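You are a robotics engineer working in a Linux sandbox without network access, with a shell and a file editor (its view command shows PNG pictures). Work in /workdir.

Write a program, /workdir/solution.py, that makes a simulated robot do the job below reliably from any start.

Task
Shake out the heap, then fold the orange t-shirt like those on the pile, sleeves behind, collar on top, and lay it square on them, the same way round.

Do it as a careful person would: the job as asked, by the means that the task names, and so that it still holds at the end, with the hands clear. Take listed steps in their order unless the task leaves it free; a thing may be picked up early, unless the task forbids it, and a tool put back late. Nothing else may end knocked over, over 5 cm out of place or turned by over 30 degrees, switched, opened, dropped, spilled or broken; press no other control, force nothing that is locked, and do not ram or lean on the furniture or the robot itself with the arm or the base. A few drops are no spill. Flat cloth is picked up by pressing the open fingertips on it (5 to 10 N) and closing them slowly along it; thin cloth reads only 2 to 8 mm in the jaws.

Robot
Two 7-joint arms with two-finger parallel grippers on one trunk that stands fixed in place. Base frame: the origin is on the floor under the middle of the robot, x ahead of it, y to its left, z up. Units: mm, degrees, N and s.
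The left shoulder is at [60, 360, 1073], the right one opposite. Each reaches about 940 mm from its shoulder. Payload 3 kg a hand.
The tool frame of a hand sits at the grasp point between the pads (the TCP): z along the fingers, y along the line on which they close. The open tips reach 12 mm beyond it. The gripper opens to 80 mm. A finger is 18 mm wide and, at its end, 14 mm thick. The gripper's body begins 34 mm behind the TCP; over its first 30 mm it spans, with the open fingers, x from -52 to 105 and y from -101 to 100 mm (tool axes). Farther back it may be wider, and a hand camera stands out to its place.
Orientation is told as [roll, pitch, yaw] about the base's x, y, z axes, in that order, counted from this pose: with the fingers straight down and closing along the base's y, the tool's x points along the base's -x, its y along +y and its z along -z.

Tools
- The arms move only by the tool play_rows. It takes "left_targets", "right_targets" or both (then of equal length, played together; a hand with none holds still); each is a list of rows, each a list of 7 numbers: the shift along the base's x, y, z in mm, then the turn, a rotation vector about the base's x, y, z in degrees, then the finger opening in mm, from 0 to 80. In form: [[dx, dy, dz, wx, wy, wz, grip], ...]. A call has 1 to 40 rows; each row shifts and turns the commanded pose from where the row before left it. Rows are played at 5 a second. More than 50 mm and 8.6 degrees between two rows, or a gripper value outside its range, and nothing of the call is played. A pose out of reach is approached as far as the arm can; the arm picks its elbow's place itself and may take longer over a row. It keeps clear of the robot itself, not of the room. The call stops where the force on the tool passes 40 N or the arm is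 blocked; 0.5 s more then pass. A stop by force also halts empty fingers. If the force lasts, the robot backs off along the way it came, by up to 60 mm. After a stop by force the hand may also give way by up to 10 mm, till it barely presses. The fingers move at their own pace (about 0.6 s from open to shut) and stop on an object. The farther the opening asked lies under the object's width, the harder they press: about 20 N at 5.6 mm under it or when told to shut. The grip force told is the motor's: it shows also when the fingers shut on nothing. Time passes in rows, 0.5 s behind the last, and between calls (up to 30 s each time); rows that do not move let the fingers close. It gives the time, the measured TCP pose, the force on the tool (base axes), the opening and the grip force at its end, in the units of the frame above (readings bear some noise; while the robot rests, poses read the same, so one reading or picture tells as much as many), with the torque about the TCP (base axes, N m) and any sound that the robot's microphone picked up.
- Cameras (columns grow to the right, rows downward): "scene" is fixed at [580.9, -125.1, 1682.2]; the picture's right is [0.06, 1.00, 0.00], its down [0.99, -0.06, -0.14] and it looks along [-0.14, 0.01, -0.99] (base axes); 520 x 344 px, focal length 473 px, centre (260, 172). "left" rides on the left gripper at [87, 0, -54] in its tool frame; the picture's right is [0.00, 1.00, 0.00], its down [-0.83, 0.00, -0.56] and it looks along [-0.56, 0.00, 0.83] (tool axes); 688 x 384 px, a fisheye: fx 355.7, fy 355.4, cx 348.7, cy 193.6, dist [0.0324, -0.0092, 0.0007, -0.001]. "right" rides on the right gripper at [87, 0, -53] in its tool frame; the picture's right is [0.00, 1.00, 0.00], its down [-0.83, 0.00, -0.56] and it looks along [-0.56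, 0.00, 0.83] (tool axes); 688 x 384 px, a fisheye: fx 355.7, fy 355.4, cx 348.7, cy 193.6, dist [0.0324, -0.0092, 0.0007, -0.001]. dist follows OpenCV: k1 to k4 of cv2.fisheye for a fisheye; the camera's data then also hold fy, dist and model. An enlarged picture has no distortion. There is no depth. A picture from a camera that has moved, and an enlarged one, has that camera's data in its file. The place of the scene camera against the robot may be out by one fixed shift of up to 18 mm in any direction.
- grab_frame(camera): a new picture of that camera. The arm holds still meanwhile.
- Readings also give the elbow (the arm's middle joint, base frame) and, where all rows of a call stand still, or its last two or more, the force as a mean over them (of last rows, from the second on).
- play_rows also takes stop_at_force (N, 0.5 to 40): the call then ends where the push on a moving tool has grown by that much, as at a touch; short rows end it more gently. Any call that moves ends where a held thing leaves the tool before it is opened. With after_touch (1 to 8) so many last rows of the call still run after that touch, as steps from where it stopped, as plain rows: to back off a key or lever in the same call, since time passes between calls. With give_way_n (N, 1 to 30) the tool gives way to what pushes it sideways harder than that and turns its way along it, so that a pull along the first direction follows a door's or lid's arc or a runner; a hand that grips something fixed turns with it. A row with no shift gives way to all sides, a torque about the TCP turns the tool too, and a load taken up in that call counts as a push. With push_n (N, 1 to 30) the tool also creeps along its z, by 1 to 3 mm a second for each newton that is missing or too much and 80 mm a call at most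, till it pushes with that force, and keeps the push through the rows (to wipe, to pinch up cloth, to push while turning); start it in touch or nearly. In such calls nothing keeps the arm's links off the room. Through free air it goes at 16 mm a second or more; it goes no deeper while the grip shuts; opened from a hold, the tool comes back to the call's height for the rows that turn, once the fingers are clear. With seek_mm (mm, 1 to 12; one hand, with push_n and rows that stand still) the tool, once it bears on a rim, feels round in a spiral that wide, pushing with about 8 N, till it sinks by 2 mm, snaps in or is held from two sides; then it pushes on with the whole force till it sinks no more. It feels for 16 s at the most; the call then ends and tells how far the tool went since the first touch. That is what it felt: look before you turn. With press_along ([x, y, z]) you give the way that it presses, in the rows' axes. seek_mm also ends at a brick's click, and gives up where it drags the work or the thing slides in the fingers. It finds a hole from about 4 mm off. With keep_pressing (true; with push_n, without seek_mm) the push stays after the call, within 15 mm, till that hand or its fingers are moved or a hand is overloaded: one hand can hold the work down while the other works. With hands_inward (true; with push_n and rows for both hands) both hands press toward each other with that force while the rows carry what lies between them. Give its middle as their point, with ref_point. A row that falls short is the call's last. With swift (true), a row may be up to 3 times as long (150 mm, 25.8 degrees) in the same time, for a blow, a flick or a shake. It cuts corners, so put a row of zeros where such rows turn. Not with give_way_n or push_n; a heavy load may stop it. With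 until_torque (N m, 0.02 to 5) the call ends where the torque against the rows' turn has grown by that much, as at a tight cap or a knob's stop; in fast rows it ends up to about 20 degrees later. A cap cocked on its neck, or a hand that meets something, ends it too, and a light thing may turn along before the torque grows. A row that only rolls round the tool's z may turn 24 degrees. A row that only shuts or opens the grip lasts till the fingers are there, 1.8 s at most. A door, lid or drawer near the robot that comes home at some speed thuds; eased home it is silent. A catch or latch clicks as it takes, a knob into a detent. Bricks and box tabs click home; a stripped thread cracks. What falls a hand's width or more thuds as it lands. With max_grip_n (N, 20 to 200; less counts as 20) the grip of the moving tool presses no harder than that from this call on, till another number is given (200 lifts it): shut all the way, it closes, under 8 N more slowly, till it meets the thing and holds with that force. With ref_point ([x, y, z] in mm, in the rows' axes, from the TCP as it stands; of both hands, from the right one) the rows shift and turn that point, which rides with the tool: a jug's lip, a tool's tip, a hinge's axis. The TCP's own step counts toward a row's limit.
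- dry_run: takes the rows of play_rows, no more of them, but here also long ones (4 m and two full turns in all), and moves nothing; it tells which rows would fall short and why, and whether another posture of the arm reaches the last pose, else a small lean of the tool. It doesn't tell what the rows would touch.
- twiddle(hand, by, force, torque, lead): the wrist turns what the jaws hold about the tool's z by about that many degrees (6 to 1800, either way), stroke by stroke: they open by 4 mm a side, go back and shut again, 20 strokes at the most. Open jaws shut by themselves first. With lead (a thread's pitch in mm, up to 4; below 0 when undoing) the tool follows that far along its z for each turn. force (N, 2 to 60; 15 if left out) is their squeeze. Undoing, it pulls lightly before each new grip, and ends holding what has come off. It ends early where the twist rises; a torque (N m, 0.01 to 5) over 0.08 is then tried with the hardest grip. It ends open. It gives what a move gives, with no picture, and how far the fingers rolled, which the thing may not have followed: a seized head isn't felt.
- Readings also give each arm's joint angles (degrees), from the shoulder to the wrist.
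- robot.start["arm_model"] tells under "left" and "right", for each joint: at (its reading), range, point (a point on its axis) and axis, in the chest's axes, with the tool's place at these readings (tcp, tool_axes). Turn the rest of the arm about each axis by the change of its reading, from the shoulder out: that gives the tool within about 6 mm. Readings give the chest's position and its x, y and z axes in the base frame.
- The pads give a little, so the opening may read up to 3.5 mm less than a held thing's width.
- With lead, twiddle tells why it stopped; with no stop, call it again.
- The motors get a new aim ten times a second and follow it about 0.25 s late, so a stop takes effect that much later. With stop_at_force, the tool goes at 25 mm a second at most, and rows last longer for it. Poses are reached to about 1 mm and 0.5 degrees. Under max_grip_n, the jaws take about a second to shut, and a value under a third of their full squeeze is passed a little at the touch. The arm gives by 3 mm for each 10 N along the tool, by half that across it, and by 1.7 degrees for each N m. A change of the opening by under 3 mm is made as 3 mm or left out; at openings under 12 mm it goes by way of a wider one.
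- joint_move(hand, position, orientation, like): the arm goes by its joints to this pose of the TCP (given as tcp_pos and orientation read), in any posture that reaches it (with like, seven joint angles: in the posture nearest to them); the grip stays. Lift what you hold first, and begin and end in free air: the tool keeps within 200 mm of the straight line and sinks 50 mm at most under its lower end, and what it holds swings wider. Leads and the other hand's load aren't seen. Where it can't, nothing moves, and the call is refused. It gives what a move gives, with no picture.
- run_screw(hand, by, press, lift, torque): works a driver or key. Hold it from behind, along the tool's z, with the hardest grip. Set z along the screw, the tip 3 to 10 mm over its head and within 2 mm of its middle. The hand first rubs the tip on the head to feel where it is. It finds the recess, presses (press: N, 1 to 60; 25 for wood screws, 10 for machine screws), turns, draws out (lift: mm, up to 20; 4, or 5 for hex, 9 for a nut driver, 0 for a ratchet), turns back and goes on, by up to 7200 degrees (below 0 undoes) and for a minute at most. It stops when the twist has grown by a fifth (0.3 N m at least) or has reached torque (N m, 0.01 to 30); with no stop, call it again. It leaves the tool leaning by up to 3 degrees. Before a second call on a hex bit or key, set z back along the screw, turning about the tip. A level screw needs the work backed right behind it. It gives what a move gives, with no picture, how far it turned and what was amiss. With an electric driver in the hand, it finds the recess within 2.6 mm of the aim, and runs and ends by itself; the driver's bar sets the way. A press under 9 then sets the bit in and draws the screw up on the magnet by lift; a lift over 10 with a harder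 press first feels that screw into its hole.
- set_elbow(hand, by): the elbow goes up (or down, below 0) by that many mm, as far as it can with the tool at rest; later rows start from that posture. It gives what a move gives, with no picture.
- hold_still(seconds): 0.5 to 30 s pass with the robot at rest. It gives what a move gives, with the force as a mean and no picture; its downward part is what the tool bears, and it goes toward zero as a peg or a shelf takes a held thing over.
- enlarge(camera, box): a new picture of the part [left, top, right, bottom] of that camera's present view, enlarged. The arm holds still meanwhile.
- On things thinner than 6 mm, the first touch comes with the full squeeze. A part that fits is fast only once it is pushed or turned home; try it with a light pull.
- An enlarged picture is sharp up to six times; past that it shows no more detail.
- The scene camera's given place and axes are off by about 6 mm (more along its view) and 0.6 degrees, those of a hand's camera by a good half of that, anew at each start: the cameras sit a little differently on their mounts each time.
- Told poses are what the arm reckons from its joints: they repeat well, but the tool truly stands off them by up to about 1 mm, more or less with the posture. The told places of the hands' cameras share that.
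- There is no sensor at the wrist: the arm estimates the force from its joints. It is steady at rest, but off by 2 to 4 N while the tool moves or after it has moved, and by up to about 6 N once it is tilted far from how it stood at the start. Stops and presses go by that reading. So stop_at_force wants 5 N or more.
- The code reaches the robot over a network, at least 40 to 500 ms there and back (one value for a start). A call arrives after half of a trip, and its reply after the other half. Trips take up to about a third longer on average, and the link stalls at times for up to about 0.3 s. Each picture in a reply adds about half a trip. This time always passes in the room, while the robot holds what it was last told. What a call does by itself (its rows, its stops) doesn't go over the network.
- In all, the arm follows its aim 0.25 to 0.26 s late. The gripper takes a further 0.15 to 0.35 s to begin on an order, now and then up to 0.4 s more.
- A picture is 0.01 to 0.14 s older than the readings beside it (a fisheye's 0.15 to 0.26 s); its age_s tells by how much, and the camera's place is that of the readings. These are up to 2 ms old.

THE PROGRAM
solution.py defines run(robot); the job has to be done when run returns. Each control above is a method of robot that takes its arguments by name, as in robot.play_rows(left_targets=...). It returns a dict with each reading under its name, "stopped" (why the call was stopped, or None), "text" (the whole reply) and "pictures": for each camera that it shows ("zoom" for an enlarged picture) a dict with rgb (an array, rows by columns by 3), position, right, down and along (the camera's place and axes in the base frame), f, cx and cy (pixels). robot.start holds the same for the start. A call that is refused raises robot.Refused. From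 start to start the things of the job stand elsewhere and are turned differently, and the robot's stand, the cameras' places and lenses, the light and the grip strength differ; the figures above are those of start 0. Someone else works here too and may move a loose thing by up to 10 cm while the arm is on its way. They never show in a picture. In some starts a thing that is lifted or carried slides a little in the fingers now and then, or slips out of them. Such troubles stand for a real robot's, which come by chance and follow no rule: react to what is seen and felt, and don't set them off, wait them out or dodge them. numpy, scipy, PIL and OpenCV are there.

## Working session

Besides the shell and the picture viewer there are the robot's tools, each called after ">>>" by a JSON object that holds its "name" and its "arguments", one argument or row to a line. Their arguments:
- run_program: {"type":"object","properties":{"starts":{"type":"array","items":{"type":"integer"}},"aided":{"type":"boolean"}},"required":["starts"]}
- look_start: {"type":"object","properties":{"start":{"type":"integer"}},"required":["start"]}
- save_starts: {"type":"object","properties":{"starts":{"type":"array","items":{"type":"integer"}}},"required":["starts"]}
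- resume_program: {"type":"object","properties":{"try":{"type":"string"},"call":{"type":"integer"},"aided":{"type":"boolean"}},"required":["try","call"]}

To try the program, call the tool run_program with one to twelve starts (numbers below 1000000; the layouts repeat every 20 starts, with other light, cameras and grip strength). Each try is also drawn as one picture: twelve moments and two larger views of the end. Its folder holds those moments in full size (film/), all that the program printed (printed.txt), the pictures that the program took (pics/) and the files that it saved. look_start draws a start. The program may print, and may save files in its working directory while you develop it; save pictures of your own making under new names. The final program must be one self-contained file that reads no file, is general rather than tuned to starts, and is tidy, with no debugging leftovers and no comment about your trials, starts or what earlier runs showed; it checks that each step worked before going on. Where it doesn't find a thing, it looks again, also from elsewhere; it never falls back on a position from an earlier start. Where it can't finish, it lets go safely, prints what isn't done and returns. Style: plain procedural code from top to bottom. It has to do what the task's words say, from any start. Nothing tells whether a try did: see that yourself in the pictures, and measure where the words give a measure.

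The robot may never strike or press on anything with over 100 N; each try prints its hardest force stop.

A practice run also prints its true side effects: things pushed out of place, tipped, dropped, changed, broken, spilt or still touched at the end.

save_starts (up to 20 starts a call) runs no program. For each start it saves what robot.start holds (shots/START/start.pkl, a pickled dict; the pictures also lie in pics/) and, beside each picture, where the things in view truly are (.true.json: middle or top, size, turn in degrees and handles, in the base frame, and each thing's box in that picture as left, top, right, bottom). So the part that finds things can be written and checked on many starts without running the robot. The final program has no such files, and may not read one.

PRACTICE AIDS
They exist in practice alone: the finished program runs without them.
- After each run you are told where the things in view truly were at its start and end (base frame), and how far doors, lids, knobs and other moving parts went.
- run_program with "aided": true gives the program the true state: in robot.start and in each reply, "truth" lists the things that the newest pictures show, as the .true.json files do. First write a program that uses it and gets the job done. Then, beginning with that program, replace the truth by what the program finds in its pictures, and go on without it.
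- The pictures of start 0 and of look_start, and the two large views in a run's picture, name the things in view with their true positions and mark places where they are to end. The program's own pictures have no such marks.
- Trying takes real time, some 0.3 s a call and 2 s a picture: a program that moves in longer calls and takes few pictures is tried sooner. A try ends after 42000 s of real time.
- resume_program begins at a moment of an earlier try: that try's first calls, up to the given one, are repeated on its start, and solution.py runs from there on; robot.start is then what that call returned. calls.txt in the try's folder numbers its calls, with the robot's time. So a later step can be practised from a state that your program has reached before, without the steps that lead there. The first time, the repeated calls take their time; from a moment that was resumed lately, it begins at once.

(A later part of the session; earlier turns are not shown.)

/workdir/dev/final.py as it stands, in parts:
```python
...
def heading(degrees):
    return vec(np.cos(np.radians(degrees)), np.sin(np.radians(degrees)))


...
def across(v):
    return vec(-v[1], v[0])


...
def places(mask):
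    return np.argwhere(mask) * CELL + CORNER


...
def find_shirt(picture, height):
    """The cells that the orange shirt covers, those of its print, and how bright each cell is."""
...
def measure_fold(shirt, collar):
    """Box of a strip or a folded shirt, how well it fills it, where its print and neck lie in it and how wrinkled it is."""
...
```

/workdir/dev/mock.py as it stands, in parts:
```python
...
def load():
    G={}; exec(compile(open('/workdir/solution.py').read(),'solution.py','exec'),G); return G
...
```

```bash
cd /workdir; sed -n 660,960p dev/final.py; cat dev/e12.py; cat dev/z_dev.py
```

```text
# ---------------------------------------------------------------- folding the sides under

def fold_sides(ends, side):
    """Hangs the shirt from the line between the ends and lays it down with both sides underneath. Gives its collar's way."""
    collar = unit(ends[0] - ends[1])
    collar_hand = 'left' if collar[1] > 0 else 'right'
    sense = SIDE[collar_hand]
    goal = heading(sense * 60)
    grasps = {collar_hand: (ends[0], -collar), OTHER[collar_hand]: (ends[1], collar)}
    pinch(grasps, 24.0, SIDES_GAP, swing=wrap(bearing(goal) - bearing(collar)), thickness=2.7)  # both the front and the back
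    half = max(span() + 6, FOLD[1] - sum(hand['inset'] for hand in hands.values())) / 2
    yaws = {name: yaw_of(name) + swing_to(bearing(sense * goal)) for name in hands}
    forward = side * across(goal)
    edge = MIDDLE + (5 - 15 * forward[0], -5) - 10 * goal - (WIDTH / 2 - 8) * forward

    def path(name):
        """Forward till the far side lies on the table, then back over it."""
        held = FOLD[0] - hands[name]['ridge']
        hanging, top = held + SLEEVE_TIP[0], held + FAR_FOLD[name != collar_hand]
        first = 2 * top - hanging - 15
        steps = (first, hanging + 70), (first, hanging + 25), (top + 25, top - 16), (top - 15, top - 16), (25, 26), (0, 14)
        return [at(name, edge + ahead * forward + SIDE[name] * sense * half * goal, height, yaws[name]) for ahead, height in steps]

    stops = [{'left': left, 'right': right} for left, right in zip(path('left'), path('right'))]
    glide({name: at(name, spot_of(name) + 60 * side * across(collar), 200) for name in hands}, stops[0])
    shake(hands)
    glide(*stops[1:], step=36)
    check_hold(hands)
    let_go(hands, 30.0)
    return goal


def strip_is_neat(strip, rejected):
    """The more strips have been rejected, the less is asked of the next."""
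    return (strip['length'] > 410 and abs(strip['width'] - WIDTH) < 13 + 2 * rejected and strip['fill'] > 0.94 - 0.006 * rejected
            and abs(strip['neck']) < 13 + rejected and strip['distortion'] < 2.8 + 0.2 * rejected
            and abs(strip['print'][1]) < 16 + rejected and strip['wrinkles'] < 4.5)


def open_strip(shirt, strip):
    """Lays a strip flat again, holding it by one long edge."""
    middle, collar = strip['middle'], strip['collar']
    side = -np.sign(collar[1])
    outward = -side * across(collar)
    hem, shoulder = (distance(end_of(shirt['mask'], start, outward), start) for start in (middle - 190 * collar, middle + 160 * collar))
    lay_flat(shirt, strip['lie'], side, vec(hem, 0), vec(shoulder - 22, 412))


def work_on(shirt, lays, failures):
    """Does the next thing that brings the shirt nearer to a strip; lays is how often it was laid flat since it was shaken out.

    Gives the new count, and the collar's way if the sides are now folded."""
    mask = shirt['mask']
    lie, misfit = fit_lie(mask)
    spread = misfit < 0.24 and failures < 2
    if spread and lays and front_is_up(shirt, lie):
        (line, doubt), side = min([(fold_line(mask, lie, side), side) for side in (1, -1)], key=lambda found: found[0][1])
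        if doubt < 0.9 + 0.1 * lays:
            return lays, fold_sides(line, side)
    ends = {side: (on_table(lie, HEM_CORNER * (side, 1)), on_table(lie, SHOULDER * (side, 1))) for side in (1, -1)}
    hems = [side for side in ends if spread and lies_free(lie, vec(145 * side, 15))]
    sides = [side for side in hems if lies_free(lie, vec(128 * side, 368)) and distance(*ends[side]) > 285]
    if sides and lays < 4:
        if lays:
            side = min(sides, key=lambda side: fold_line(mask, lie, side)[1])
        else:
            side = max(sides, key=lambda side: abs(ends[side][0][1] - ends[side][1][1]) + distance(*ends[side]))
        lay_flat(shirt, lie, side)
        return lays + 1, None
    if hems:
        corner = min((ends[side][0] for side in hems), key=lambda spot: spot[1])
        shake_out(mask, lambda points: -0.5 * distance(points, corner))
        return 0, None
    middle = places(mask).mean(0) + 40 * min(failures, 2) * heading(140 * failures)
    variances, axes = np.linalg.eigh(np.cov(places(mask).T))
    if variances[1] > 85 ** 2:  # drawn out but still rolled up: it opens only when it hangs from its side
        shake_out(mask, lambda points: np.abs((points - middle) @ axes) @ (0.5, -0.3))
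    else:
        shake_out(mask, lambda points: 0.3 * distance(points, middle))
    return 0, None


def make_strip():
    """Shakes the shirt out and folds its sides under till that is neat. Gives the shirt as seen and the strip's measures."""
    collar, lays, rejected, failures = None, 0, 0, 0
    while failures < 7 and rig['clock'] < TIME_LIMIT:
        try:
            shirt = look(8 if collar is None else 12)
            strip = None if collar is None else measure_fold(shirt, collar)
            collar = None
            if strip and strip_is_neat(strip, rejected):
                return shirt, strip
            if strip and strip['length'] > 385 and strip['width'] < 260:
                rejected, lays = rejected + 1, 1
                open_strip(shirt, strip)
            else:
                lays, collar = work_on(shirt, lays, failures)
            failures = 0
        except Setback as setback:
            failures += 1
            recover(setback)
    raise Setback('its sides could not be folded neatly')


# ---------------------------------------------------------------- the pile
# A place of the pile is (x, y, direction of the collar).

def locate_pile(spot):
    """Looks for the pile at a spot, then all along the left side of the table, and notes its place and size."""
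    for view in (spot, (480, 560), (615, 560), (480, 220), (615, 220)):
        try:
            middle, collar, *size = find_pile(view_near(view), rig['table'] + rig['pile'] - 6)
            if distance(middle, vec(*view[:2])) > 110:
                middle, collar, *size = find_pile(view_near(middle), rig['table'] + rig['pile'] - 6)
        except Setback:
            continue
        rig.update(place=vec(*middle, bearing(collar)), size=vec(*size))
        return rig['place']
    raise Setback('the pile was not found')


def within_reach(pile):
    """The nearest place to the pile's right where both hands can lay the shirt on it."""
    turn = pile[2] - np.clip(pile[2] - 5, 0, 25)
    spots = pile[:2] + np.outer(np.arange(0, 300, 5), heading((pile[2] + turn) / 2 - 110))
    right_hand = spots + 115 * heading(turn) - 60 * heading(turn + 90)
    return vec(*spots[np.argmax(distance(right_hand, vec(60, -360)) < 885)], turn)


def slide_pile(pile, goal, lean):
    """Pushes the pile sideways with both fingertips of the left hand; leaning, the hand stays clear of a shirt on top."""
    way, shift = heading(pile[2]), (goal - pile)[:2]
    side = -np.sign(shift @ across(way))
    slip = 0.25 * (shift @ heading((pile[2] + goal[2]) / 2))
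    aside = np.clip(-94 * unit(shift) @ way, -30, 30)

    def stop(share, off, height):
        x, y, turn = pile + share * (goal - pile)
        outward = side * heading(turn + 90)
        yaw = wrap(bearing(outward), 360, -90) if lean else wrap(bearing(outward), 180, -20)
        spot = (x, y) + (aside + share * slip) * heading(turn) + (rig['size'][1] / 2 + 12 + lean / 15 + off) * outward
        return {'left': at('left', spot, height, yaw, 80.0, -lean * outward)}

    glide(stop(0, 45, 190), stop(0, 30, 60))
    glide(stop(0, 30, 9), stop_at_force=15)
    glide(*[stop(share, 0, 9 + 7 * share) for share in np.linspace(0, 1, 5)], step=22)
    glide(stop(1, 30, 18), stop(1, 45, 190))


def draw_pile_near():
    """Finds the pile, feels how high it is and slides it to where both hands reach over it."""
    pile = locate_pile(rig.get('place', (600, 420)))
    rig['pile'] = feel('left', pile[:2], 80, 5)
    pile = locate_pile(pile)
    rig.setdefault('home', pile)
    for _ in range(4):
        goal = within_reach(pile)
        if distance(goal[:2], pile[:2]) < 22:
            return pile
        slide_pile(pile, goal, 0)
        pile = locate_pile(goal)
    raise Setback('the pile could not be slid within reach')


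def push_pile_home():
    """Pushes the pile back to where it lay, with whatever lies on it."""
    home = rig.get('home')
    for attempt in range(4):
        if home is None or distance(rig['place'][:2], home[:2]) < (28 if attempt else 12):
            return
        if attempt == 3 or unit((home - rig['place'])[:2]) @ heading(rig['place'][2] + 90) < 0.5:
            break
        try:
            slide_pile(rig['place'], home, 45)
        except Setback as setback:
            recover(setback)
        picture = view_near(home)
        try:
            middle, collar = find_pile(picture, rig['table'] + rig['pile'] - 6)[:2]
        except Setback:
            middle, collar = box_of(find_shirt(picture, rig['table'] + rig['pile'] + 18)['mask'], heading(home[2]))[:2]
        rig['place'] = vec(*middle, bearing(collar))
    if distance(rig['place'][:2], home[:2]) > 40:
        raise Setback('the pile is not back in its place')


def clear_pile():
    """Moves the shirt back to the middle of the table if it lies on or by the pile."""
    for attempt in range(5):
        points = places(look(20)['mask'])
        if distance(points, rig['place'][:2]).min() > 150:
            return locate_pile(rig['place'])
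        try:
            points = places(shrunk(find_shirt(view_near(points.mean(0)), rig['table'] + rig['pile'])['mask'], 12))
            spot = min(points, key=lambda point: distance(point, rig['place'][:2] + 15 * attempt * heading(140 * attempt)), default=rig['place'][:2])
            pinch({'left': (spot, heading(-50))}, 0.0, 70.0, level=rig['pile'] + 5)
            carry_to_middle(['left'])
            let_go(['left'])
        except Setback as setback:
            recover(setback)
    raise Setback('the shirt could not be taken off the pile')


# ---------------------------------------------------------------- folding in half

def fold_in_half(mask, strip, pile):
    """Lifts the strip by the middle of both its edges and lays it double on the pile, collar on top."""
    collar, way = strip['collar'], heading(pile[2] - DRIFT[1])
    crease = strip['middle'] + (CREASE - strip['length'] / 2) * collar
    outward = {name: SIDE[name] * across(collar) for name in hands}
    grasps = {name: (end_of(mask, crease, outward[name]), -outward[name]) for name in hands}
    yaws = {name: bearing(collar) - SIDE[name] * 90 for name in hands}
    rig['nod'] = NOD
    glide({name: at(name, grasps[name][0] + 90 * outward[name], 200, yaws[name], 44.0) for name in hands})
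    pinch(grasps, 27.0, 64.0, yaws=yaws, thickness=5.7)  # both layers, or the side folds would open
    half, crease = span() / 2 + 2, (spot_of('left') + spot_of('right')) / 2
    swing = wrap(bearing(way) - bearing(collar))

    def lifted(share):
        """That share of the turn toward the pile's direction is made."""
        return {name: at(name, crease + SIDE[name] * half * heading(bearing(collar) + 90 + share * swing), 200 + 110 * min(3 * share, 1),
                         yaws[name] + share * swing, lean=ROLL[0] * heading(yaws[name] + share * swing)) for name in hands}

    def draped(share, lift=0.0):
        """That share of the cloth still hangs, the rest lies on the pile."""
        stop = {}
        late = max(1 - share / 0.5, 0)
        for name, hand in hands.items():
            hanging = share * (LENGTH - CREASE - 4 - hand['ridge'])
            spot = pile[:2] + (1.03 * hanging + hand['ridge'] - 111) * way + (SIDE[name] * (half + late * ROLL[2]) - DRIFT[0]) * across(way)
            lean = PITCH[name] * way + (ROLL[0] + late * (ROLL[1] - ROLL[0])) * heading(yaws[name] + swing)
            stop[name] = at(name, spot, rig['pile'] + lift + np.hypot(hanging, 18), yaws[name] + swing, lean=lean)
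        return stop

    glide(*[lifted(share) for share in np.linspace(0, 1, 4)], step=35)
    glide(draped(1, 45), step=40)
    call('hold_still', seconds=1.2)
    check_hold(hands)
    glide(*[draped(share) for share in np.linspace(1, 0, 9)], step=34)
    check_hold(hands)
    let_go(hands, 34.0)
    glide({name: at(name, spot_of(name) + SIDE[name] * 110 * heading(65), 260) for name in hands})


def flaws_on_pile():
    """What is amiss with the folded shirt, held against the pile's place and size."""
    pile, way = rig['place'], heading(rig['place'][2])
    picture, height = view_near(pile), rig['table'] + rig['pile'] + 18
    shirt = find_shirt(picture, height)
    fold = measure_fold(shirt, way)
    uncovered = blue_on_table(picture, height) & shrunk(~hull_of(shirt['mask']), 11)
    excess = vec(fold['length'], fold['width']) - rig['size']
    offset = (fold['middle'] - pile[:2]) @ np.array([way, across(way)]).T
    checks = {'its size is not that of the pile': np.abs(excess).max() < 25,
              'its edges are not over those of the pile': (np.abs(offset) + np.abs(excess) / 2).max() < 24 and area_of(uncovered) < 800,
              'it lies askew': abs(wrap(bearing(fold['collar']) - pile[2])) < 7,
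              'it is not square': fold['fill'] > 0.875,
              'it is not smooth': fold['wrinkles'] < 4.8 and fold['distortion'] < 3.2,
              'its collar is not in the middle on top': fold['print'][0] < -10 and abs(fold['print'][1]) < 22 and abs(fold['neck']) < 19}
    return [flaw for flaw, passed in checks.items() if not passed]


def lay_on_pile(shirt, strip):
    """Folds the strip onto the pile and gives what is amiss then."""
    try:
        fold_in_half(shirt['mask'], strip, draw_pile_near())
        return flaws_on_pile()
    except Setback as setback:
        recover(setback)
        return ['it is not folded onto the pile']


def run(robot):
    rig.clear()
    rig.update(robot=robot, clock=0.0, nod=0.0, table=740.0, pile=40.0)  # both heights are rough till they are felt
    note(robot.start)
    for hand in hands.values():
        hand['grip'] = 80.0
    flaws = ['it is not folded']
    try:
        rig['table'] += min(feel('right', (600, -380), 40, -38), feel('left', (600, 170), 40, -38))
        while flaws and rig['clock'] < LAST_ROUND:
            if 'home' in rig:
                print('%.0f s: folding again, since %s' % (rig['clock'], ' and '.join(flaws)))
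                clear_pile()
                flaws = ['it is not folded']
                push_pile_home()
            flaws = lay_on_pile(*make_strip())
    except Setback as setback:
        flaws.append(str(setback))
        recover(setback)
    try:
        push_pile_home()
        flaws = flaws or flaws_on_pile()
        stand_by({})
    except Setback as setback:
        flaws.append(str(setback))
        recover(setback)
    print('Not done with the shirt: %s.' % '; '.join(flaws) if flaws else 'The shirt lies folded on the pile.')

ORDER = [0, 2, 3, 9, 1, 17, 13, 5, 7, 11, 12, 14, 4, 10, 6, 18, 8, 15, 16, 19]
DEV.update(redo=4300, no_round=5200, no_step=7400, strips=0)
def variant(v, r):
    global ROLL
    ROLL = [(15.0, 15.0, 0.0), (24.0, 15.0, 0.0)][(ORDER.index(v) + r) % 2]
    log('variant', ROLL)
def gap_variant(*a):
    global SIDES_GAP
    SIDES_GAP = [72.0, 62.0][(ORDER.index(DEV['v']) // 2 + DEV['strips']) % 2]; DEV['strips'] += 1
hook('fold_sides', before=gap_variant)


# ---------------------------------------------------------------- dev
import pickle, time, traceback, sys
DEV = {'n': 0, 't0': time.time(), 'truth': {}, 'tag': 'start', 'round': 0}
STARTS = {0: [627, 122, 1006], 1: [618, 158, 1015], 2: [581, 116, 1105], 3: [679, 44, 1062], 4: [407, 55, 1051], 5: [478, 78, 1003], 6: [664, 152, 1054], 7: [561, 141, 1084], 8: [522, 151, 1047], 9: [581, 108, 1013], 10: [534, 130, 1033], 11: [478, 81, 1011], 12: [526, 98, 1112], 13: [678, 135, 1110], 14: [629, 152, 1067], 15: [407, 56, 1072], 16: [536, 118, 1042], 17: [596, 154, 1105], 18: [630, 117, 1096], 19: [538, 139, 1008]}

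def fmt(x):
    if isinstance(x, (np.ndarray, list, tuple)):
        return '[' + ','.join(fmt(y) for y in x) + ']'
    if isinstance(x, (float, np.floating)):
        return '%.3f' % x if 0 < abs(x) < 1 else ('%.1f' % x if abs(x) < 100 else '%.0f' % x)
    return str(x)

def real():
    return time.time() - DEV['t0']

def log(*a):
    with open('log.txt', 'a') as f:
        f.write('%4.0f %5.1f ' % (real(), rig.get('clock', 0)) + ' '.join(fmt(x) for x in a) + '\n')

def hook(name, before=None, after=None):
    f = globals()[name]
    def g(*a, **k):
        if before: before(*a, **k)
        r = f(*a, **k)
        if after:
            q = after(r, *a, **k)
            if q is not None: return q
        return r
    globals()[name] = g

def noted(reply, *a):
    global LAST_ROUND, TIME_LIMIT
    DEV['last'] = reply
    for t in reply.get('truth') or []:
        DEV['truth'][t['name'][:5] + ('_top' if t['name'].startswith('folded') and t['centre'][2] > 765 else '')] = t
    if real() > DEV['no_round']: LAST_ROUND = 0
    if real() > DEV['no_step']: TIME_LIMIT = 0
hook('note', after=noted)

_play = play
def play(rows, **options):
    f = sys._getframe(1); who = []
    while f and len(who) < 3 and f.f_code.co_name != 'run':
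        if f.f_code.co_name != 'g': who.append(f.f_code.co_name)
        f = f.f_back
    want = {n: hands[n]['pose'][:3] + np.sum(np.array(rows[n], float)[:, :3], 0) for n in rows}
    try:
        _play(rows, **options)
    except Setback as e:
        log('   STOP' if 'feel' not in who else '   touch', '<'.join(who), str(e), *[(n[0], hands[n]['pose'][:3]) for n in rows])
        raise
    r = DEV['last']
    log('   ', '<'.join(who), *['%s %s miss %.0f gap %.1f F %s J %s' % (n[0].upper(), fmt(hands[n]['pose'][:3]), np.linalg.norm(want[n] - hands[n]['pose'][:3]), hands[n]['gap'], fmt(np.round(r[n + '_wrist_force']).astype(int)), fmt(np.round(r[n + '_joint angles']).astype(int))) for n in rows])

def save(p, tag):
    DEV['n'] += 1
    pickle.dump((p, dict(DEV['truth'])), open('%02d_%s.pkl' % (DEV['n'], tag), 'wb'))
    t = DEV['truth'].get('small', {})
    log('pic', DEV['n'], tag, *[t.get(k) for k in ('own_corners', 'neck', 'lies_open', 'top_z')])

def peek(tag, cams):
    for c in cams:
        save(note(rig['robot'].grab_frame(camera=c))['pictures'][c], tag + '_' + c)

def stage(tag, then=None):
    def before(*a, **k):
        DEV['tag'] = tag; log('STAGE', tag)
    def after(*a, **k):
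        if then: DEV['tag'] = then
    return dict(before=before, after=after)

def truth_pile():
    P = DEV['truth'].get('folde_top')
    return P and vec(*P['centre'][:2], P['yaw'] + 90)

def measured(m, shirt, collar):
    t = DEV['truth'].get('small')
    frame = np.array([m['collar'], across(m['collar'])])
    log('strip' if m['length'] > 300 else 'packet', np.round(m['middle']).astype(int), round(bearing(m['collar'])), 'L,W', round(m['length']), round(m['width']), 'fill', m['fill'], 'wr', m['wrinkles'], 'boat', np.round(m['print']), 'nk', round(m['neck']), 'ds', m['distortion'], 'top', t and t['top_z'])
    if t: log('true', 'neck', np.round((vec(*t['neck'][:2]) - m['middle']) @ frame.T).astype(int), np.round((np.array(t['own_corners'])[:, :2] - m['middle']) @ frame.T).astype(int))
    if m['length'] < 300 and t:
        P = truth_pile(); w = heading(P[2])
        log('on', np.round((m['middle'] - P[:2]) @ np.array([w, across(w)]).T).astype(int), round(bearing(m['collar']) - P[2]), 'pile', P, 'own', np.round((m['middle'] - rig['place'][:2]) @ np.array([w, across(w)]).T).astype(int))

hook('picture_from', after=lambda p, name: save(p, DEV['tag']))
hook('press_and_close', after=lambda r, grasps, yaws, inset, gap, force, level: log('PINCH', DEV['tag'], inset, gap, force, *[(n[0], hands[n]['gap']) for n in grasps]))
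hook('recover', before=lambda s: log('SETBACK', str(s)))
hook('feel', after=lambda r, *a: log('felt', r))
hook('fit_lie', after=lambda r, m: log('lie', *r))
hook('fold_line', after=lambda r, m, l, s: log('line', s, r[1]))
hook('locate_pile', after=lambda r, s: log('located', r, rig['size'], truth_pile()))
hook('measure_fold', after=measured)
hook('strip_is_neat', after=lambda r, *a: log('neat', r))
hook('shake_out', **stage('heap', 'spread'))
hook('lay_flat', **stage('side', 'spread'))
hook('open_strip', **stage('relay', 'spread'))
hook('fold_sides', **stage('sides', 'strip'))
hook('draw_pile_near', **stage('pile'))
hook('fold_in_half', **stage('half', 'placed'))
hook('clear_pile', **stage('off'))
hook('push_pile_home', **stage('back', 'end'))
hook('push_pile_home', after=lambda r: log('home', rig.get('home'), rig.get('place'), truth_pile()))

def judged(flaws):
    log('flaws', flaws)
    if DEV['tag'] == 'placed':
        pile = rig['place']
        glide({'left': (vec(*(pile[:2] - (110, 150)), 960, 35, 8, 6), 80.0)}, step=SWIFT)
        peek('slant', ['left'])
        if real() < DEV['redo']: return flaws + ['dev']
hook('flaws_on_pile', after=judged)

def new_round():
    DEV['round'] += 1
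    variant(DEV['v'], DEV['round'] - 1)
hook('make_strip', before=new_round)

_run = run
def run(robot):
    p = np.array(robot.start['left_tcp_pos'])
    DEV['v'] = min(STARTS, key=lambda k: np.linalg.norm(p - STARTS[k]))
    try:
        _run(robot)
    except Exception:
        log('END', traceback.format_exc()[-900:])
        print('CRASH', traceback.format_exc()[-400:])
```

```bash
cd /workdir; for b in 001 002 003 004 006 007 008 010 012 014 016 017; do n=$(ls -d runs/${b}_* 2>/dev/null | wc -l); echo -n "$b n=$n: "; for d in runs/${b}_*; do [ -f $d/log.txt ] && tail -n 3 $d/log.txt | head -n 1 | awk '{ if ($2+0>0) printf "%.0f/%.0f ", $1, $2}'; done; echo; done; python3 dev/fl.py 017 | cut -c1-330
```

```text
001 n=0: 
002 n=1: 
003 n=1: 
004 n=4: 
006 n=12: 
007 n=1: 
008 n=1: 
010 n=12: 4472/249 4796/287 3809/195 3103/167 4578/257 3676/172 4364/228 4555/263 3409/176 3114/181 3728/192 3284/176 
012 n=12: 4080/236 3171/202 4482/287 2904/149 4077/230 4052/206 4308/255 2419/153 4197/263 3809/222 2895/165 4403/254 
014 n=6: 370/102 281/83 370/98 245/77 318/93 219/92 
016 n=12: 6265/440 6612/454 7012/490 6425/403 7652/568 5513/383 7815/501 8412/670 6126/384 7706/514 7739/560 5386/323 
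017 n=12: 9042/541 5262/356 8196/455 4503/278 8268/483 8511/513 7656/444 7923/467 7195/490 5314/356 8774/522 5930/343 
== 44 f-1.8 f-1.5 V[24,15,0] m4.6 HEAP:20 r r #4(0.63) m0.07 SIDE:99 #5(0.76) m0.10 d0.90 d2.7 SIDES:128 #6(0.47) {s 428 170 fill 0.940 wr 3.7 boat [61,-16] nk -13 ds 3.7 top 772} RELAY:157 SIDE:157 #7(0.68) m0.05 d1.2 d1.4 d1.2 SIDE:183 #8(0.87) m0.02 d2.2 d0.73 SIDES:213 #9(0.51) {s 432 178 fill 0.956 wr 4.4 boat [59,-8] nk 0 
== 45 f-1.2 f-1.9 V[24,15,0] m3.8 HEAP:20 r #3(0.63) m0.05 SIDE:66 #4(0.77) m0.09 d1.1 d1.4 d1.1 d1.4 SIDE:93 #5(0.49) m0.22 d3.9 d3.6 HEAP:123 r #7(0.61) m0.07 SIDE:174 #8(0.68) m0.16 d2.3 d2.1 d2.1 SIDE:203 #9(0.81) m0.05 d0.74 d1.4 SIDES:229 #10(0.50) {s 433 175 fill 0.971 wr 2 boat [58,13] nk 3 ds 1.5 top 767} f39.4 P[l,7.0]
== 46 f-1.9 f-1.7 V[24,15,0] m4.5 HEAP:21 r r r #5(0.46) m0.67 HEAP:138 r #7(0.59) m0.08 HEAP:191 r r r #11(0.66) m0.06 SIDE:298 #12(0.81) m0.07 d1.7 d0.88 SIDES:329 #13(0.49) {s 426 177 fill 0.935 wr 2.5 boat [56,-10] nk 14 ds 3.5 top 767} RELAY:358 SIDE:358 #14(0.72) m0.04 d1.2 d1.3 d1.2 SIDE:392 #15(0.87) m0.03 d2.0 d0.45 SID
== 48 f-2.0 f-1.4 V[24,15,0] m4.7 HEAP:19 r r r #5(0.67) m0.06 SIDE:123 #6(0.84) m0.04 d0.61 d2.3 SIDES:158 #7(0.49) {s 419 179 fill 0.944 wr 2.6 boat [61,9] nk -8 ds 1.4 top 774} f40.3 P[l,7.8][r,8.2] {p 216 191 fill 0.899 wr 1.9 boat [-47,-1] nk -10 ds 1.6 top 820} on[1,2]0 {p 216 190 fill 0.901 wr 2.1 boat [-47,-1] nk -10 ds 
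== 49 f-2.1 f-2.1 V[15,15,0] m4.3 HEAP:22 r #3(0.57) m0.07 SIDE:76 STOP press_and_close<pinch<lay_flat #4(0.72) m0.14 d1.5 SIDE:125 #5(0.85) m0.02 d2.7 d0.79 SIDES:157 #6(0.50) {s 434 177 fill 0.956 wr 3.5 boat [65,5] nk -2 ds 2.2 top 765} f39.4 P[l,6.8][r,6.8] {p 224 196 fill 0.887 wr 3 boat [-37,15] nk -7 ds 1.5 top 823} on[17
== 50 f-1.5 f-2.0 V[15,15,0] m4.6 HEAP:20 r r #4(0.62) m0.05 SIDE:91 #5(0.72) m0.13 d1.5 d2.4 d1.5 SIDE:119 #6(0.86) m0.03 d2.0 d0.67 SIDES:147 #7(0.49) {s 431 172 fill 0.963 wr 2.7 boat [56,-2] nk 1 ds 1.2 top 767} f40.7 P[l,7.4][r,6.6] {p 218 178 fill 0.914 wr 5.3 boat [-48,3] nk 2 ds 1.5 top 826} on[3,-13]2 OFF:252 P[l,8.2] V
== 51 f-1.4 f-1.6 V[24,15,0] m3.9 HEAP:21 r #3(0.64) m0.08 SIDE:69 #4(0.69) m0.13 d2.1 d2.6 d2.6 SIDE:102 #5(0.67) m0.19 d2.2 d4.3 HEAP:131 r r r #9(0.63) m0.06 SIDE:253 #10(0.83) m0.06 d0.57 d1.4 SIDES:281 #11(0.48) {s 425 178 fill 0.923 wr 6.1 boat [66,18] nk 8 ds 1.5 top 776} RELAY:311 SIDE:311 #12(0.74) m0.03 d1.6 d0.63 SIDE
== 53 f-2.2 f-1.7 V[24,15,0] m4.1 HEAP:21 r r #4(0.80) m0.07 SIDE:95 #5(0.76) m0.13 d1.8 d1.2 d1.8 d1.2 SIDE:130 #6(0.86) m0.03 d0.79 d1.3 SIDES:156 #7(0.51) {s 429 182 fill 0.944 wr 2.3 boat [65,2] nk -3 ds 3.9 top 767} RELAY:185 SIDE:185 #8(0.72) m0.04 d0.76 d1.5 SIDES:211 #9(0.50) {s 430 185 fill 0.857 wr 1.4 boat [76,10] nk 
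== 55 f-1.5 f-1.8 V[15,15,0] m3.8 HEAP:21 r #3(0.64) m0.06 SIDE:80 #4(0.73) m0.09 d1.9 d0.98 SIDES:126 #5(0.51) {s 426 187 fill 0.939 wr 5.1 boat [55,26] nk 9 ds 3.2 top 770} RELAY:155 SIDE:155 #6(0.69) m0.04 d1.7 d1.2 d1.2 SIDE:183 #7(0.88) m0.03 d0.79 d1.9 SIDES:214 #8(0.50) {s 431 187 fill 0.911 wr 6.1 boat [56,5] nk -12 ds 2
== 56 f-1.4 f-1.7 V[15,15,0] m4.6 HEAP:19 r r r #5(0.67) m0.06 SIDE:129 #6(0.86) m0.05 d0.87 d2.2 SIDES:158 #7(0.50) {s 432 180 fill 0.930 wr 2.3 boat [63,8] nk -1 ds 1.3 top 771} RELAY:191 SIDE:191 #8(0.73) m0.04 d1.7 d0.53 SIDES:220 #9(0.52) {s 426 182 fill 0.971 wr 1.8 boat [61,10] nk 4 ds 1.2 top 768} f40.8 P[l,8.2][r,3.1] P
== 58 f-1.6 f-1.8 V[15,15,0] m4.7 HEAP:18 r r r SETBACK the r m1.0 HEAP:109 r r r SETBACK the r m0.33 HEAP:194 r #11(0.57) m0.09 SIDE:248 #12(0.72) m0.17 d1.8 SIDE:287 #13(0.86) m0.03 d2.2 d0.78 SIDES:312 #14(0.51) {s 427 180 fill 0.969 wr 5.5 boat [63,8] nk -6 ds 1.4 top 765} RELAY:353 SIDE:353 #15(0.70) m0.05 d1.4 d1.1 d1.1 SI
== 59 f-1.8 f-1.4 V[24,15,0] m4.7 HEAP:19 r r r #5(0.53) m0.14 HEAP:122 r #7(0.67) m0.05 SIDE:174 #8(0.80) m0.04 d0.52 d2.1 SIDES:221 STOP press_and_close<pinch<fold_sides #9(0.51) {s 421 182 fill 0.965 wr 1.9 boat [62,-11] nk 2 ds 1.3 top 764} f40.5 P[l,6.1][r,6.3] {p 223 176 fill 0.935 wr 3 boat [-31,-5] nk 10 ds 1.7 top 827} 
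```

```bash
cd /workdir; mkdir -p dev/old12; cp dev/final.py dev/old12/final.py; cat dev/vp.py; cat dev/pk.py | head -40; cat dev/m12.py | head -120
```

```text
import sys,glob; sys.path.insert(0,'/workdir/dev')
from vw import *
T=[]
for f in sorted(glob.glob('/workdir/runs/%s_start*/*_placed.pkl'%sys.argv[1])):
    p,t=load(f); P=t['folde_top']; c=np.array(P['centre'][:2]); 
    im=plan_view(p,796)[0].astype(np.uint8)[...,::-1].copy()
    w=heading(P['yaw']+90)
    cv2.polylines(im,[np.int32(((np.array([c+a*106*w+b*88*across(w) for a,b in((1,1),(1,-1),(-1,-1),(-1,1))])-CORNER)/CELL)[:,::-1]*16)],True,(255,255,255),1,cv2.LINE_AA,shift=4)
    i,j=((c-CORNER)/CELL); M=cv2.getRotationMatrix2D((float(j),float(i)),180-(P['yaw']+90),2); M[:,2]+=np.array([160-j,160-i])
    im=cv2.warpAffine(im,M,(320,320)); cv2.putText(im,f.split('start')[1][:5],(3,14),0,0.5,(0,0,0),1); T.append(im)
    s=sorted(g for g in glob.glob(os.path.dirname(f)+'/*_slant_left.pkl') if g>f)
    if s: T.append(cv2.resize(load(s[0])[0]['rgb'][40:360,200:520,::-1],(320,320))[::-1,::-1].copy())
mont(T,'/tmp/m.png',6,320)
"""packets vs the strips they came from"""
import glob,pickle,re,sys,numpy as np,cv2
G={}; exec(open('/workdir/dev/final.py').read(),G); globals().update({k:v for k,v in G.items() if not k.startswith('__')})
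for run in sys.argv[1:]:
  for f in sorted(glob.glob(f'/workdir/runs/{run}_start*/*_placed.pkl')):
    d,n=f.rsplit('/',1)
    p,T=pickle.load(open(f,'rb')); P=T['folde_top']; w=heading(P['yaw']+90); o=across(w); c=np.array(P['centre'][:2])
    s=find_shirt(p,797); m=measure_fold(s,w); 
    ed=lambda s,mid,w,a:[(end_of(s['mask'],mid+a*w,q*across(w))-mid)@across(w) for q in (1,-1)]
    pe=np.array([ed(s,c,w,a) for a in (70,20,-30,-80)])
    g=[x for x in sorted(glob.glob(d+'/*_strip.pkl')) if x<f][-1]
    p2,T2=pickle.load(open(g,'rb')); s2=find_shirt(p2,750); nk=np.array(T2['small']['neck'][:2]); m2=measure_fold(s2,nk-places(s2['mask']).mean(0))
    se=np.array([ed(s2,m2['middle'],m2['collar'],a+110) for a in (70,20,-30,-80)])
    t=T['small']; nk2=(np.array(t['neck'][:2])-m['middle'])@across(m['collar'])
    print(d.split('/')[-1].replace('_start','/').ljust(6),n[:2],'hd%+3.0f th%+3.0f'%(bearing(m2['collar']),bearing(w)),'strip',(se[:,0]-se[:,1]).round().astype(int),'pack L',pe[:,0].round().astype(int),'R',pe[:,1].round().astype(int),'dW',((pe[:,0]-pe[:,1])-(se[:,0]-se[:,1])).round().astype(int),'LW %.0f %.0f fill %.3f'%(m['length'],m['width'],m['fill']),'neck %+.0f>%+.0f'%((nk-m2['middle'])@across(m2['collar']),nk2),'boat %+.0f>%+.0f'%(m2['print'][1],m['print'][1]),'top',int(t['top_z']))
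from mock import *
D='/tmp/mock%d'%os.getpid(); os.makedirs(D,exist_ok=True); os.chdir(D)
PILES={0:(594,464,24),1:(597,464,-29),2:(650,445,-2),3:(632,390,32),4:(624,480,-19),5:(629,476,-18),6:(630,390,25),7:(643,456,-21),8:(625,437,27),9:(593,415,-9),10:(621,396,21),11:(563,382,-2),13:(647,392,9),17:(604,434,26),18:(624,391,11)}
import arms,mock
mock.body=lambda h,q:arms.body(h,q)[0]
def jm(s,hand,position,orientation,like):
    s.P[hand]=np.array(position,float); s.T[hand]=geo.ori(*orientation); s.q[hand]=geo.ik(hand,s.P[hand],s.T[hand],like)[0]; return s.reply()
Robot.joint_move=jm
_pr=Robot.play_rows
def pr(s,left_targets=None,right_targets=None,**o):
    if o.get('stop_at_force')==6:
        h='left' if left_targets else 'right'; s.P[h][2]=752+44*(s.P[h][1]>230); s.t+=5
        r=s.reply(); r['stopped']='touch'; return r
    s.floor=754.6+44*(s.M['state']=='packet')
    r=_pr(s,left_targets,right_targets,**o)
    for h in s.q: r[h+'_finger_gap']=max(s.g[h],7)
    return r
Robot.play_rows=pr
def tee(G,c,w,L,W):
    h=[(W/2,-L/2),(W/2,L/2-18),(54,L/2),(30,L/2-12)]; h+=[(-u,v) for u,v in h[::-1]]
    return poly(G,[c+v*w+u*G['across'](w) for u,v in h])
def trial(k,hyp,up):
    print('== layout',k,'hyp',hyp,'up',up); open('log.txt','w')
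    G=load(); R=Robot(k); vec=G['vec']; M=R.M={'pile':vec(*PILES[k]),'state':'heap','strips':0}
    G['save']=lambda *a:None; G['front_is_up']=lambda *a:up or M['state']!='diag'
    def after(name,f):
        g=G[name]
        def h(*a,**kw):
            r=g(*a,**kw); f(r,*a); return r
        G[name]=h
    after('slide_pile',lambda r,p,g,l:M.update(pile=g)); after('shake_out',lambda *a:M.update(state='diag')); after('lay_flat',lambda *a:M.update(state='flat'))
    after('fold_sides',lambda r,*a:M.update(state='strip',collar=r,strips=M['strips']+1)); after('fold_in_half',lambda *a:M.update(state='packet'))
    def off(*a): M.update(state='heap'); G['DEV']['redo']=0
    after('carry_to_middle',off)
    def fp(*a):
        if M['state']=='packet': raise G['Setback']('hidden')
        return (M['pile'][:2],G['heading'](M['pile'][2]),213,177)
    G['find_pile']=fp; G['blue_on_table']=lambda *a:np.zeros(G['CELLS'],bool)
    def patch():
        f=sys._getframe(2); tag=M['state']
        if tag=='heap':
            if f.f_code.co_name!='shake_out': return poly(G,[(520,-200),(700,-240),(710,-80),(560,-30)]),None
            e=G['spot_of']('right'); d=G['unit'](vec(470,190)-e); M['n']=M.get('n',0)+1; L=490 if M['n']>1 else 400
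            return poly(G,[e,e+300*d+60*G['across'](d),e+L*d,e+300*d-60*G['across'](d)]),None
        if tag=='flat': return G['silhouette'](vec(635,-25+(44,-44)[hyp%2],(0,180)[hyp%2],(0,180)[k//2%2],128))>0,None
        if tag=='diag':
            a,b=vec(440,215),vec(440,-255); A,C=vec(145,15),vec(-235,310)
            g=[(A,C),(C,A),(A*(-1,1),C*(-1,1)),(C*(-1,1),A*(-1,1)),(C,C*(-1,1))][hyp]
            n=-G['across'](G['unit'](g[1]-g[0])); lie=vec(0,0,G['bearing'](b-a)-G['bearing'](g[1]-g[0]),G['bearing'](n),g[0]@n)
            lie[:2]=(a+b)/2-G['on_table'](lie,(g[0]+g[1])/2); return G['silhouette'](lie)>0,None
        if tag=='strip': return tee(G,vec(615,-95),M['collar'],428,172 if M['strips']>1 else 230),vec(615,-95)+60*M['collar']
        w=G['heading'](M['pile'][2]); return tee(G,M['pile'][:2],w,215,182),M['pile'][:2]-35*w
    def fs(p,z):
        m,c=patch()
        return {'mask':m,'print':rect(G,c,vec(1,0),55,55) if c is not None else m&False,'light':np.zeros(G['CELLS'],np.float32)}
    G['find_shirt']=fs
    G['run'](R)
    print('   clock %.0f'%R.t)
    for l in open('log.txt'):
        if any(w in l for w in (' END','File','Error','flaws','SETBACK','felt'))and 'miss' not in l: print(l.rstrip()[:130])
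for k in map(int,sys.argv[1:]): trial(k,k%4 if k%3 else (k+1)%4,k%2)
```

```bash
cd /workdir; python3 dev/vp.py 017; python3 dev/pk.py 016 017 | cut -c1-200
```

```text
016/20 09 hd-59 th +2 strip [189 188 182 184] pack L [103 106  98  86] R [-98 -92 -88 -86] dW [ 11  11   4 -12] LW 219 201 fill 0.894 neck +4>+10 boat +14>+3 top 822
016/20 25 hd+60 th +1 strip [187 196 198 198] pack L [114 119 110 104] R [-88 -89 -89 -88] dW [15 12  0 -5] LW 221 209 fill 0.906 neck +19>+30 boat +4>+3 top 821
016/21 17 hd-61 th-31 strip [186 186 183 183] pack L [109 115 107  99] R [-88 -84 -80 -79] dW [11 13  5 -5] LW 227 200 fill 0.905 neck -6>-12 boat -1>-1 top 818
016/22 09 hd-59 th -3 strip [190 189 186 185] pack L [104 101  91  82] R [-103  -99  -92  -86] dW [ 17  12  -3 -16] LW 223 207 fill 0.888 neck +6>+6 boat +15>+14 top 818
016/22 25 hd+61 th -1 strip [180 196 195 193] pack L [112 109  99  92] R [-104 -105 -102  -94] dW [36 18  5 -7] LW 219 218 fill 0.908 neck +8>+20 boat -6>-4 top 820
016/23 15 hd-59 th +5 strip [194 192 190 193] pack L [107 105  97  94] R [-105 -100  -96  -94] dW [17 13  3 -6] LW 227 210 fill 0.902 neck -15>-21 boat -13>-26 top 819
016/25 11 hd+62 th-21 strip [173 186 191 195] pack L [113 104  98 101] R [-106 -103  -97  -93] dW [46 21  5 -1] LW 226 216 fill 0.901 neck +7>+1 boat -6>-10 top 824
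016/27 14 hd+60 th-23 strip [176 175 173 173] pack L [112 102  90  82] R [-90 -85 -84 -77] dW [ 25  13   1 -14] LW 215 200 fill 0.894 neck +16>+12 boat +14>+13 top 819
016/32 15 hd-60 th-14 strip [187 186 183 181] pack L [105 104  97  92] R [-90 -92 -92 -94] dW [ 7 10  6  5] LW 223 197 fill 0.937 neck -7>-19 boat -11>-7 top 818
016/34 11 hd-61 th-15 strip [177 175 171 170] pack L [113 115 103 101] R [-72 -72 -73 -69] dW [ 8 12  5  0] LW 218 190 fill 0.900 neck -6>-22 boat -8>-12 top 824
016/37 13 hd+60 th +1 strip [184 181 179 179] pack L [110 105  94  86] R [-96 -93 -93 -88] dW [22 17  7 -5] LW 225 205 fill 0.909 neck +16>+13 boat +9>+18 top 818
017/44 13 hd+60 th-20 strip [171 168 170 170] pack L [69 68 60 59] R [-110 -111 -107 -106] dW [ 8 11 -2 -5] LW 219 180 fill 0.924 neck -6>+2 boat -7>-8 top 829
017/45 14 hd-60 th-21 strip [166 171 170 171] pack L [80 85 85 86] R [-100  -93  -86  -87] dW [14  7  1  1] LW 228 181 fill 0.933 neck +5>+6 boat +13>+5 top 828
017/48 11 hd-60 th +2 strip [172 175 168 168] pack L [98 93 81 77] R [-91 -93 -93 -89] dW [16 11  7 -2] LW 215 191 fill 0.898 neck -7>-9 boat +12>-1 top 820
017/49 10 hd-60 th-10 strip [164 174 173 172] pack L [87 82 76 75] R [-109 -105  -95  -88] dW [ 31  14  -2 -10] LW 223 196 fill 0.887 neck +0>-4 boat +6>+15 top 823
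017/50 11 hd+60 th +2 strip [168 168 169 168] pack L [77 74 68 64] R [-100  -98  -96  -92] dW [  8   4  -4 -11] LW 218 178 fill 0.912 neck +6>+8 boat -2>+7 top 826
017/55 16 hd-59 th-12 strip [169 172 169 170] pack L [98 96 94 95] R [-103  -98  -90  -75] dW [32 23 14  0] LW 229 201 fill 0.884 neck -5>-33 boat +6>-13 top 823
017/56 13 hd-59 th -9 strip [175 176 175 177] pack L [75 69 67 69] R [-121 -113  -99  -97] dW [ 22   6  -8 -12] LW 227 196 fill 0.881 neck +8>+0 boat +10>+3 top 821
017/58 21 hd-59 th +1 strip [162 160 160 162] pack L [81 72 61 59] R [-75 -90 -92 -93] dW [ -6   2  -8 -10] LW 225 165 fill 0.880 neck -7>+8 boat +10>+5 top 824
017/59 13 hd+60 th -5 strip [167 172 174 177] pack L [84 83 78 81] R [-90 -90 -88 -91] dW [ 7  1 -7 -6] LW 223 176 fill 0.936 neck +0>+7 boat -12>-4 top 827
```

View /tmp/m.png

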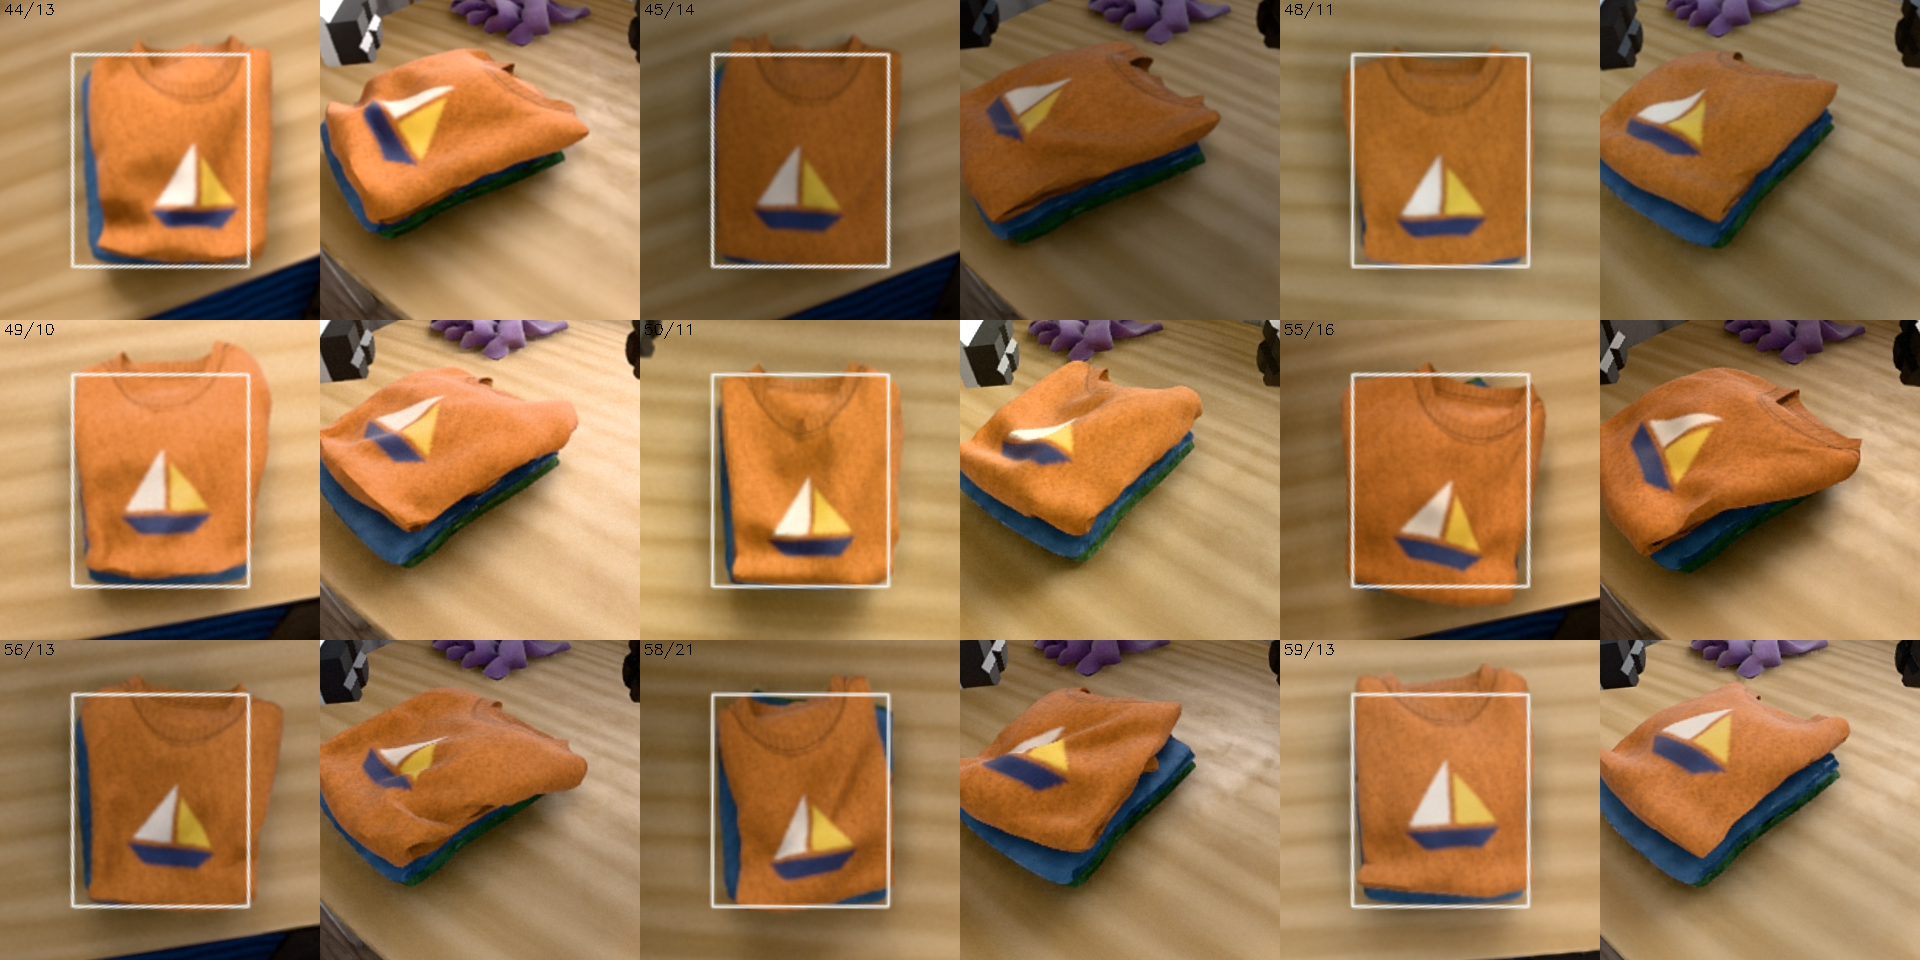

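```bash
cd /workdir; cat > dev/edge.py <<'E'
"""edges of packets in the true pile frame, against the truth's own box; protrusion"""
import glob,pickle,re,sys,numpy as np,cv2
G={}; exec(open('/workdir/dev/final.py').read(),G); globals().update({k:v for k,v in G.items() if not k.startswith('__')})
first=True
for run in sys.argv[1:]:
  for f in sorted(glob.glob(f'/workdir/runs/{run}_start*/*_placed.pkl')):
    d,n=f.rsplit('/',1)
    p,T=pickle.load(open(f,'rb')); P=T['folde_top']; w=heading(P['yaw']+90); o=across(w); c=np.array(P['centre'][:2]); t=T['small']
    if first: print({k:v for k,v in t.items() if k!='box'}); print({k:v for k,v in P.items() if k!='box'}); first=False
    s=find_shirt(p,797); m=measure_fold(s,w)
    q=(places(s['mask'])-c)@np.array([w,o]).T
    lo,hi=np.percentile(q,[0.3,99.7],axis=0)
    r=(places(s['mask'])-m['middle'])@np.array([m['collar'],across(m['collar'])]).T
    pro=[]
    for ax in (0,1):
        for sg in (1,-1):
            b=np.round(r[:,1-ax]/6); e=np.array([(sg*r[b==k,ax]).max() for k in np.unique(b)])
            pro.append(e.max()-np.median(e))
    print(d.split('/')[-1].replace('_start','/').ljust(6),n[:2],'vis %.0f %.0f'%(m['length'],m['width']),'true',np.round(t['size'][:2]),'far %+.0f near %+.0f L %+.0f R %+.0f'%(hi[0]-106,-lo[0]-106,hi[1]-88,-lo[1]-88),'true c',np.round((np.array(t['centre'][:2])-c)@np.array([w,o]).T),'vis c',np.round((m['middle']-c)@np.array([w,o]).T),'pro',np.round(pro).astype(int))
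E
python3 dev/edge.py 016 017
```

```text
{'name': 'small t-shirt', 'centre': [573.0, 313.0, 798.0], 'corners': [[680.0, 217.0, 791.0], [668.0, 414.0, 788.0], [472.0, 387.0, 800.0], [493.0, 220.0, 800.0]], 'top_z': 822.0, 'own_corners': [[646.0, 333.0, 804.0], [651.0, 268.0, 804.0], [612.0, 321.0, 808.0], [633.0, 313.0, 788.0]], 'lies_open': 0.28, 'neck': [676.0, 325.0, 783.0]}
{'name': 'folded t-shirt', 'centre': [581.0, 309.0, 771.0], 'size': [189.0, 229.0, 21.0], 'yaw': -88.0, 'tilt': 0, 'foot_top_z': [761.0, 782.0]}Traceback (most recent call last):
  File "/workdir/dev/edge.py", line 19, in <module>
    print(d.split('/')[-1].replace('_start','/').ljust(6),n[:2],'vis %.0f %.0f'%(m['length'],m['width']),'true',np.round(t['size'][:2]),'far %+.0f near %+.0f L %+.0f R %+.0f'%(hi[0]-106,-lo[0]-106,hi[1]-88,-lo[1]-88),'true c',np.round((np.array(t['centre'][:2])-c)@np.array([w,o]).T),'vis c',np.round((m['middle']-c)@np.array([w,o]).T),'pro',np.round(pro).astype(int))
                                                                                                                         ~^^^^^^^^
KeyError: 'size'
```

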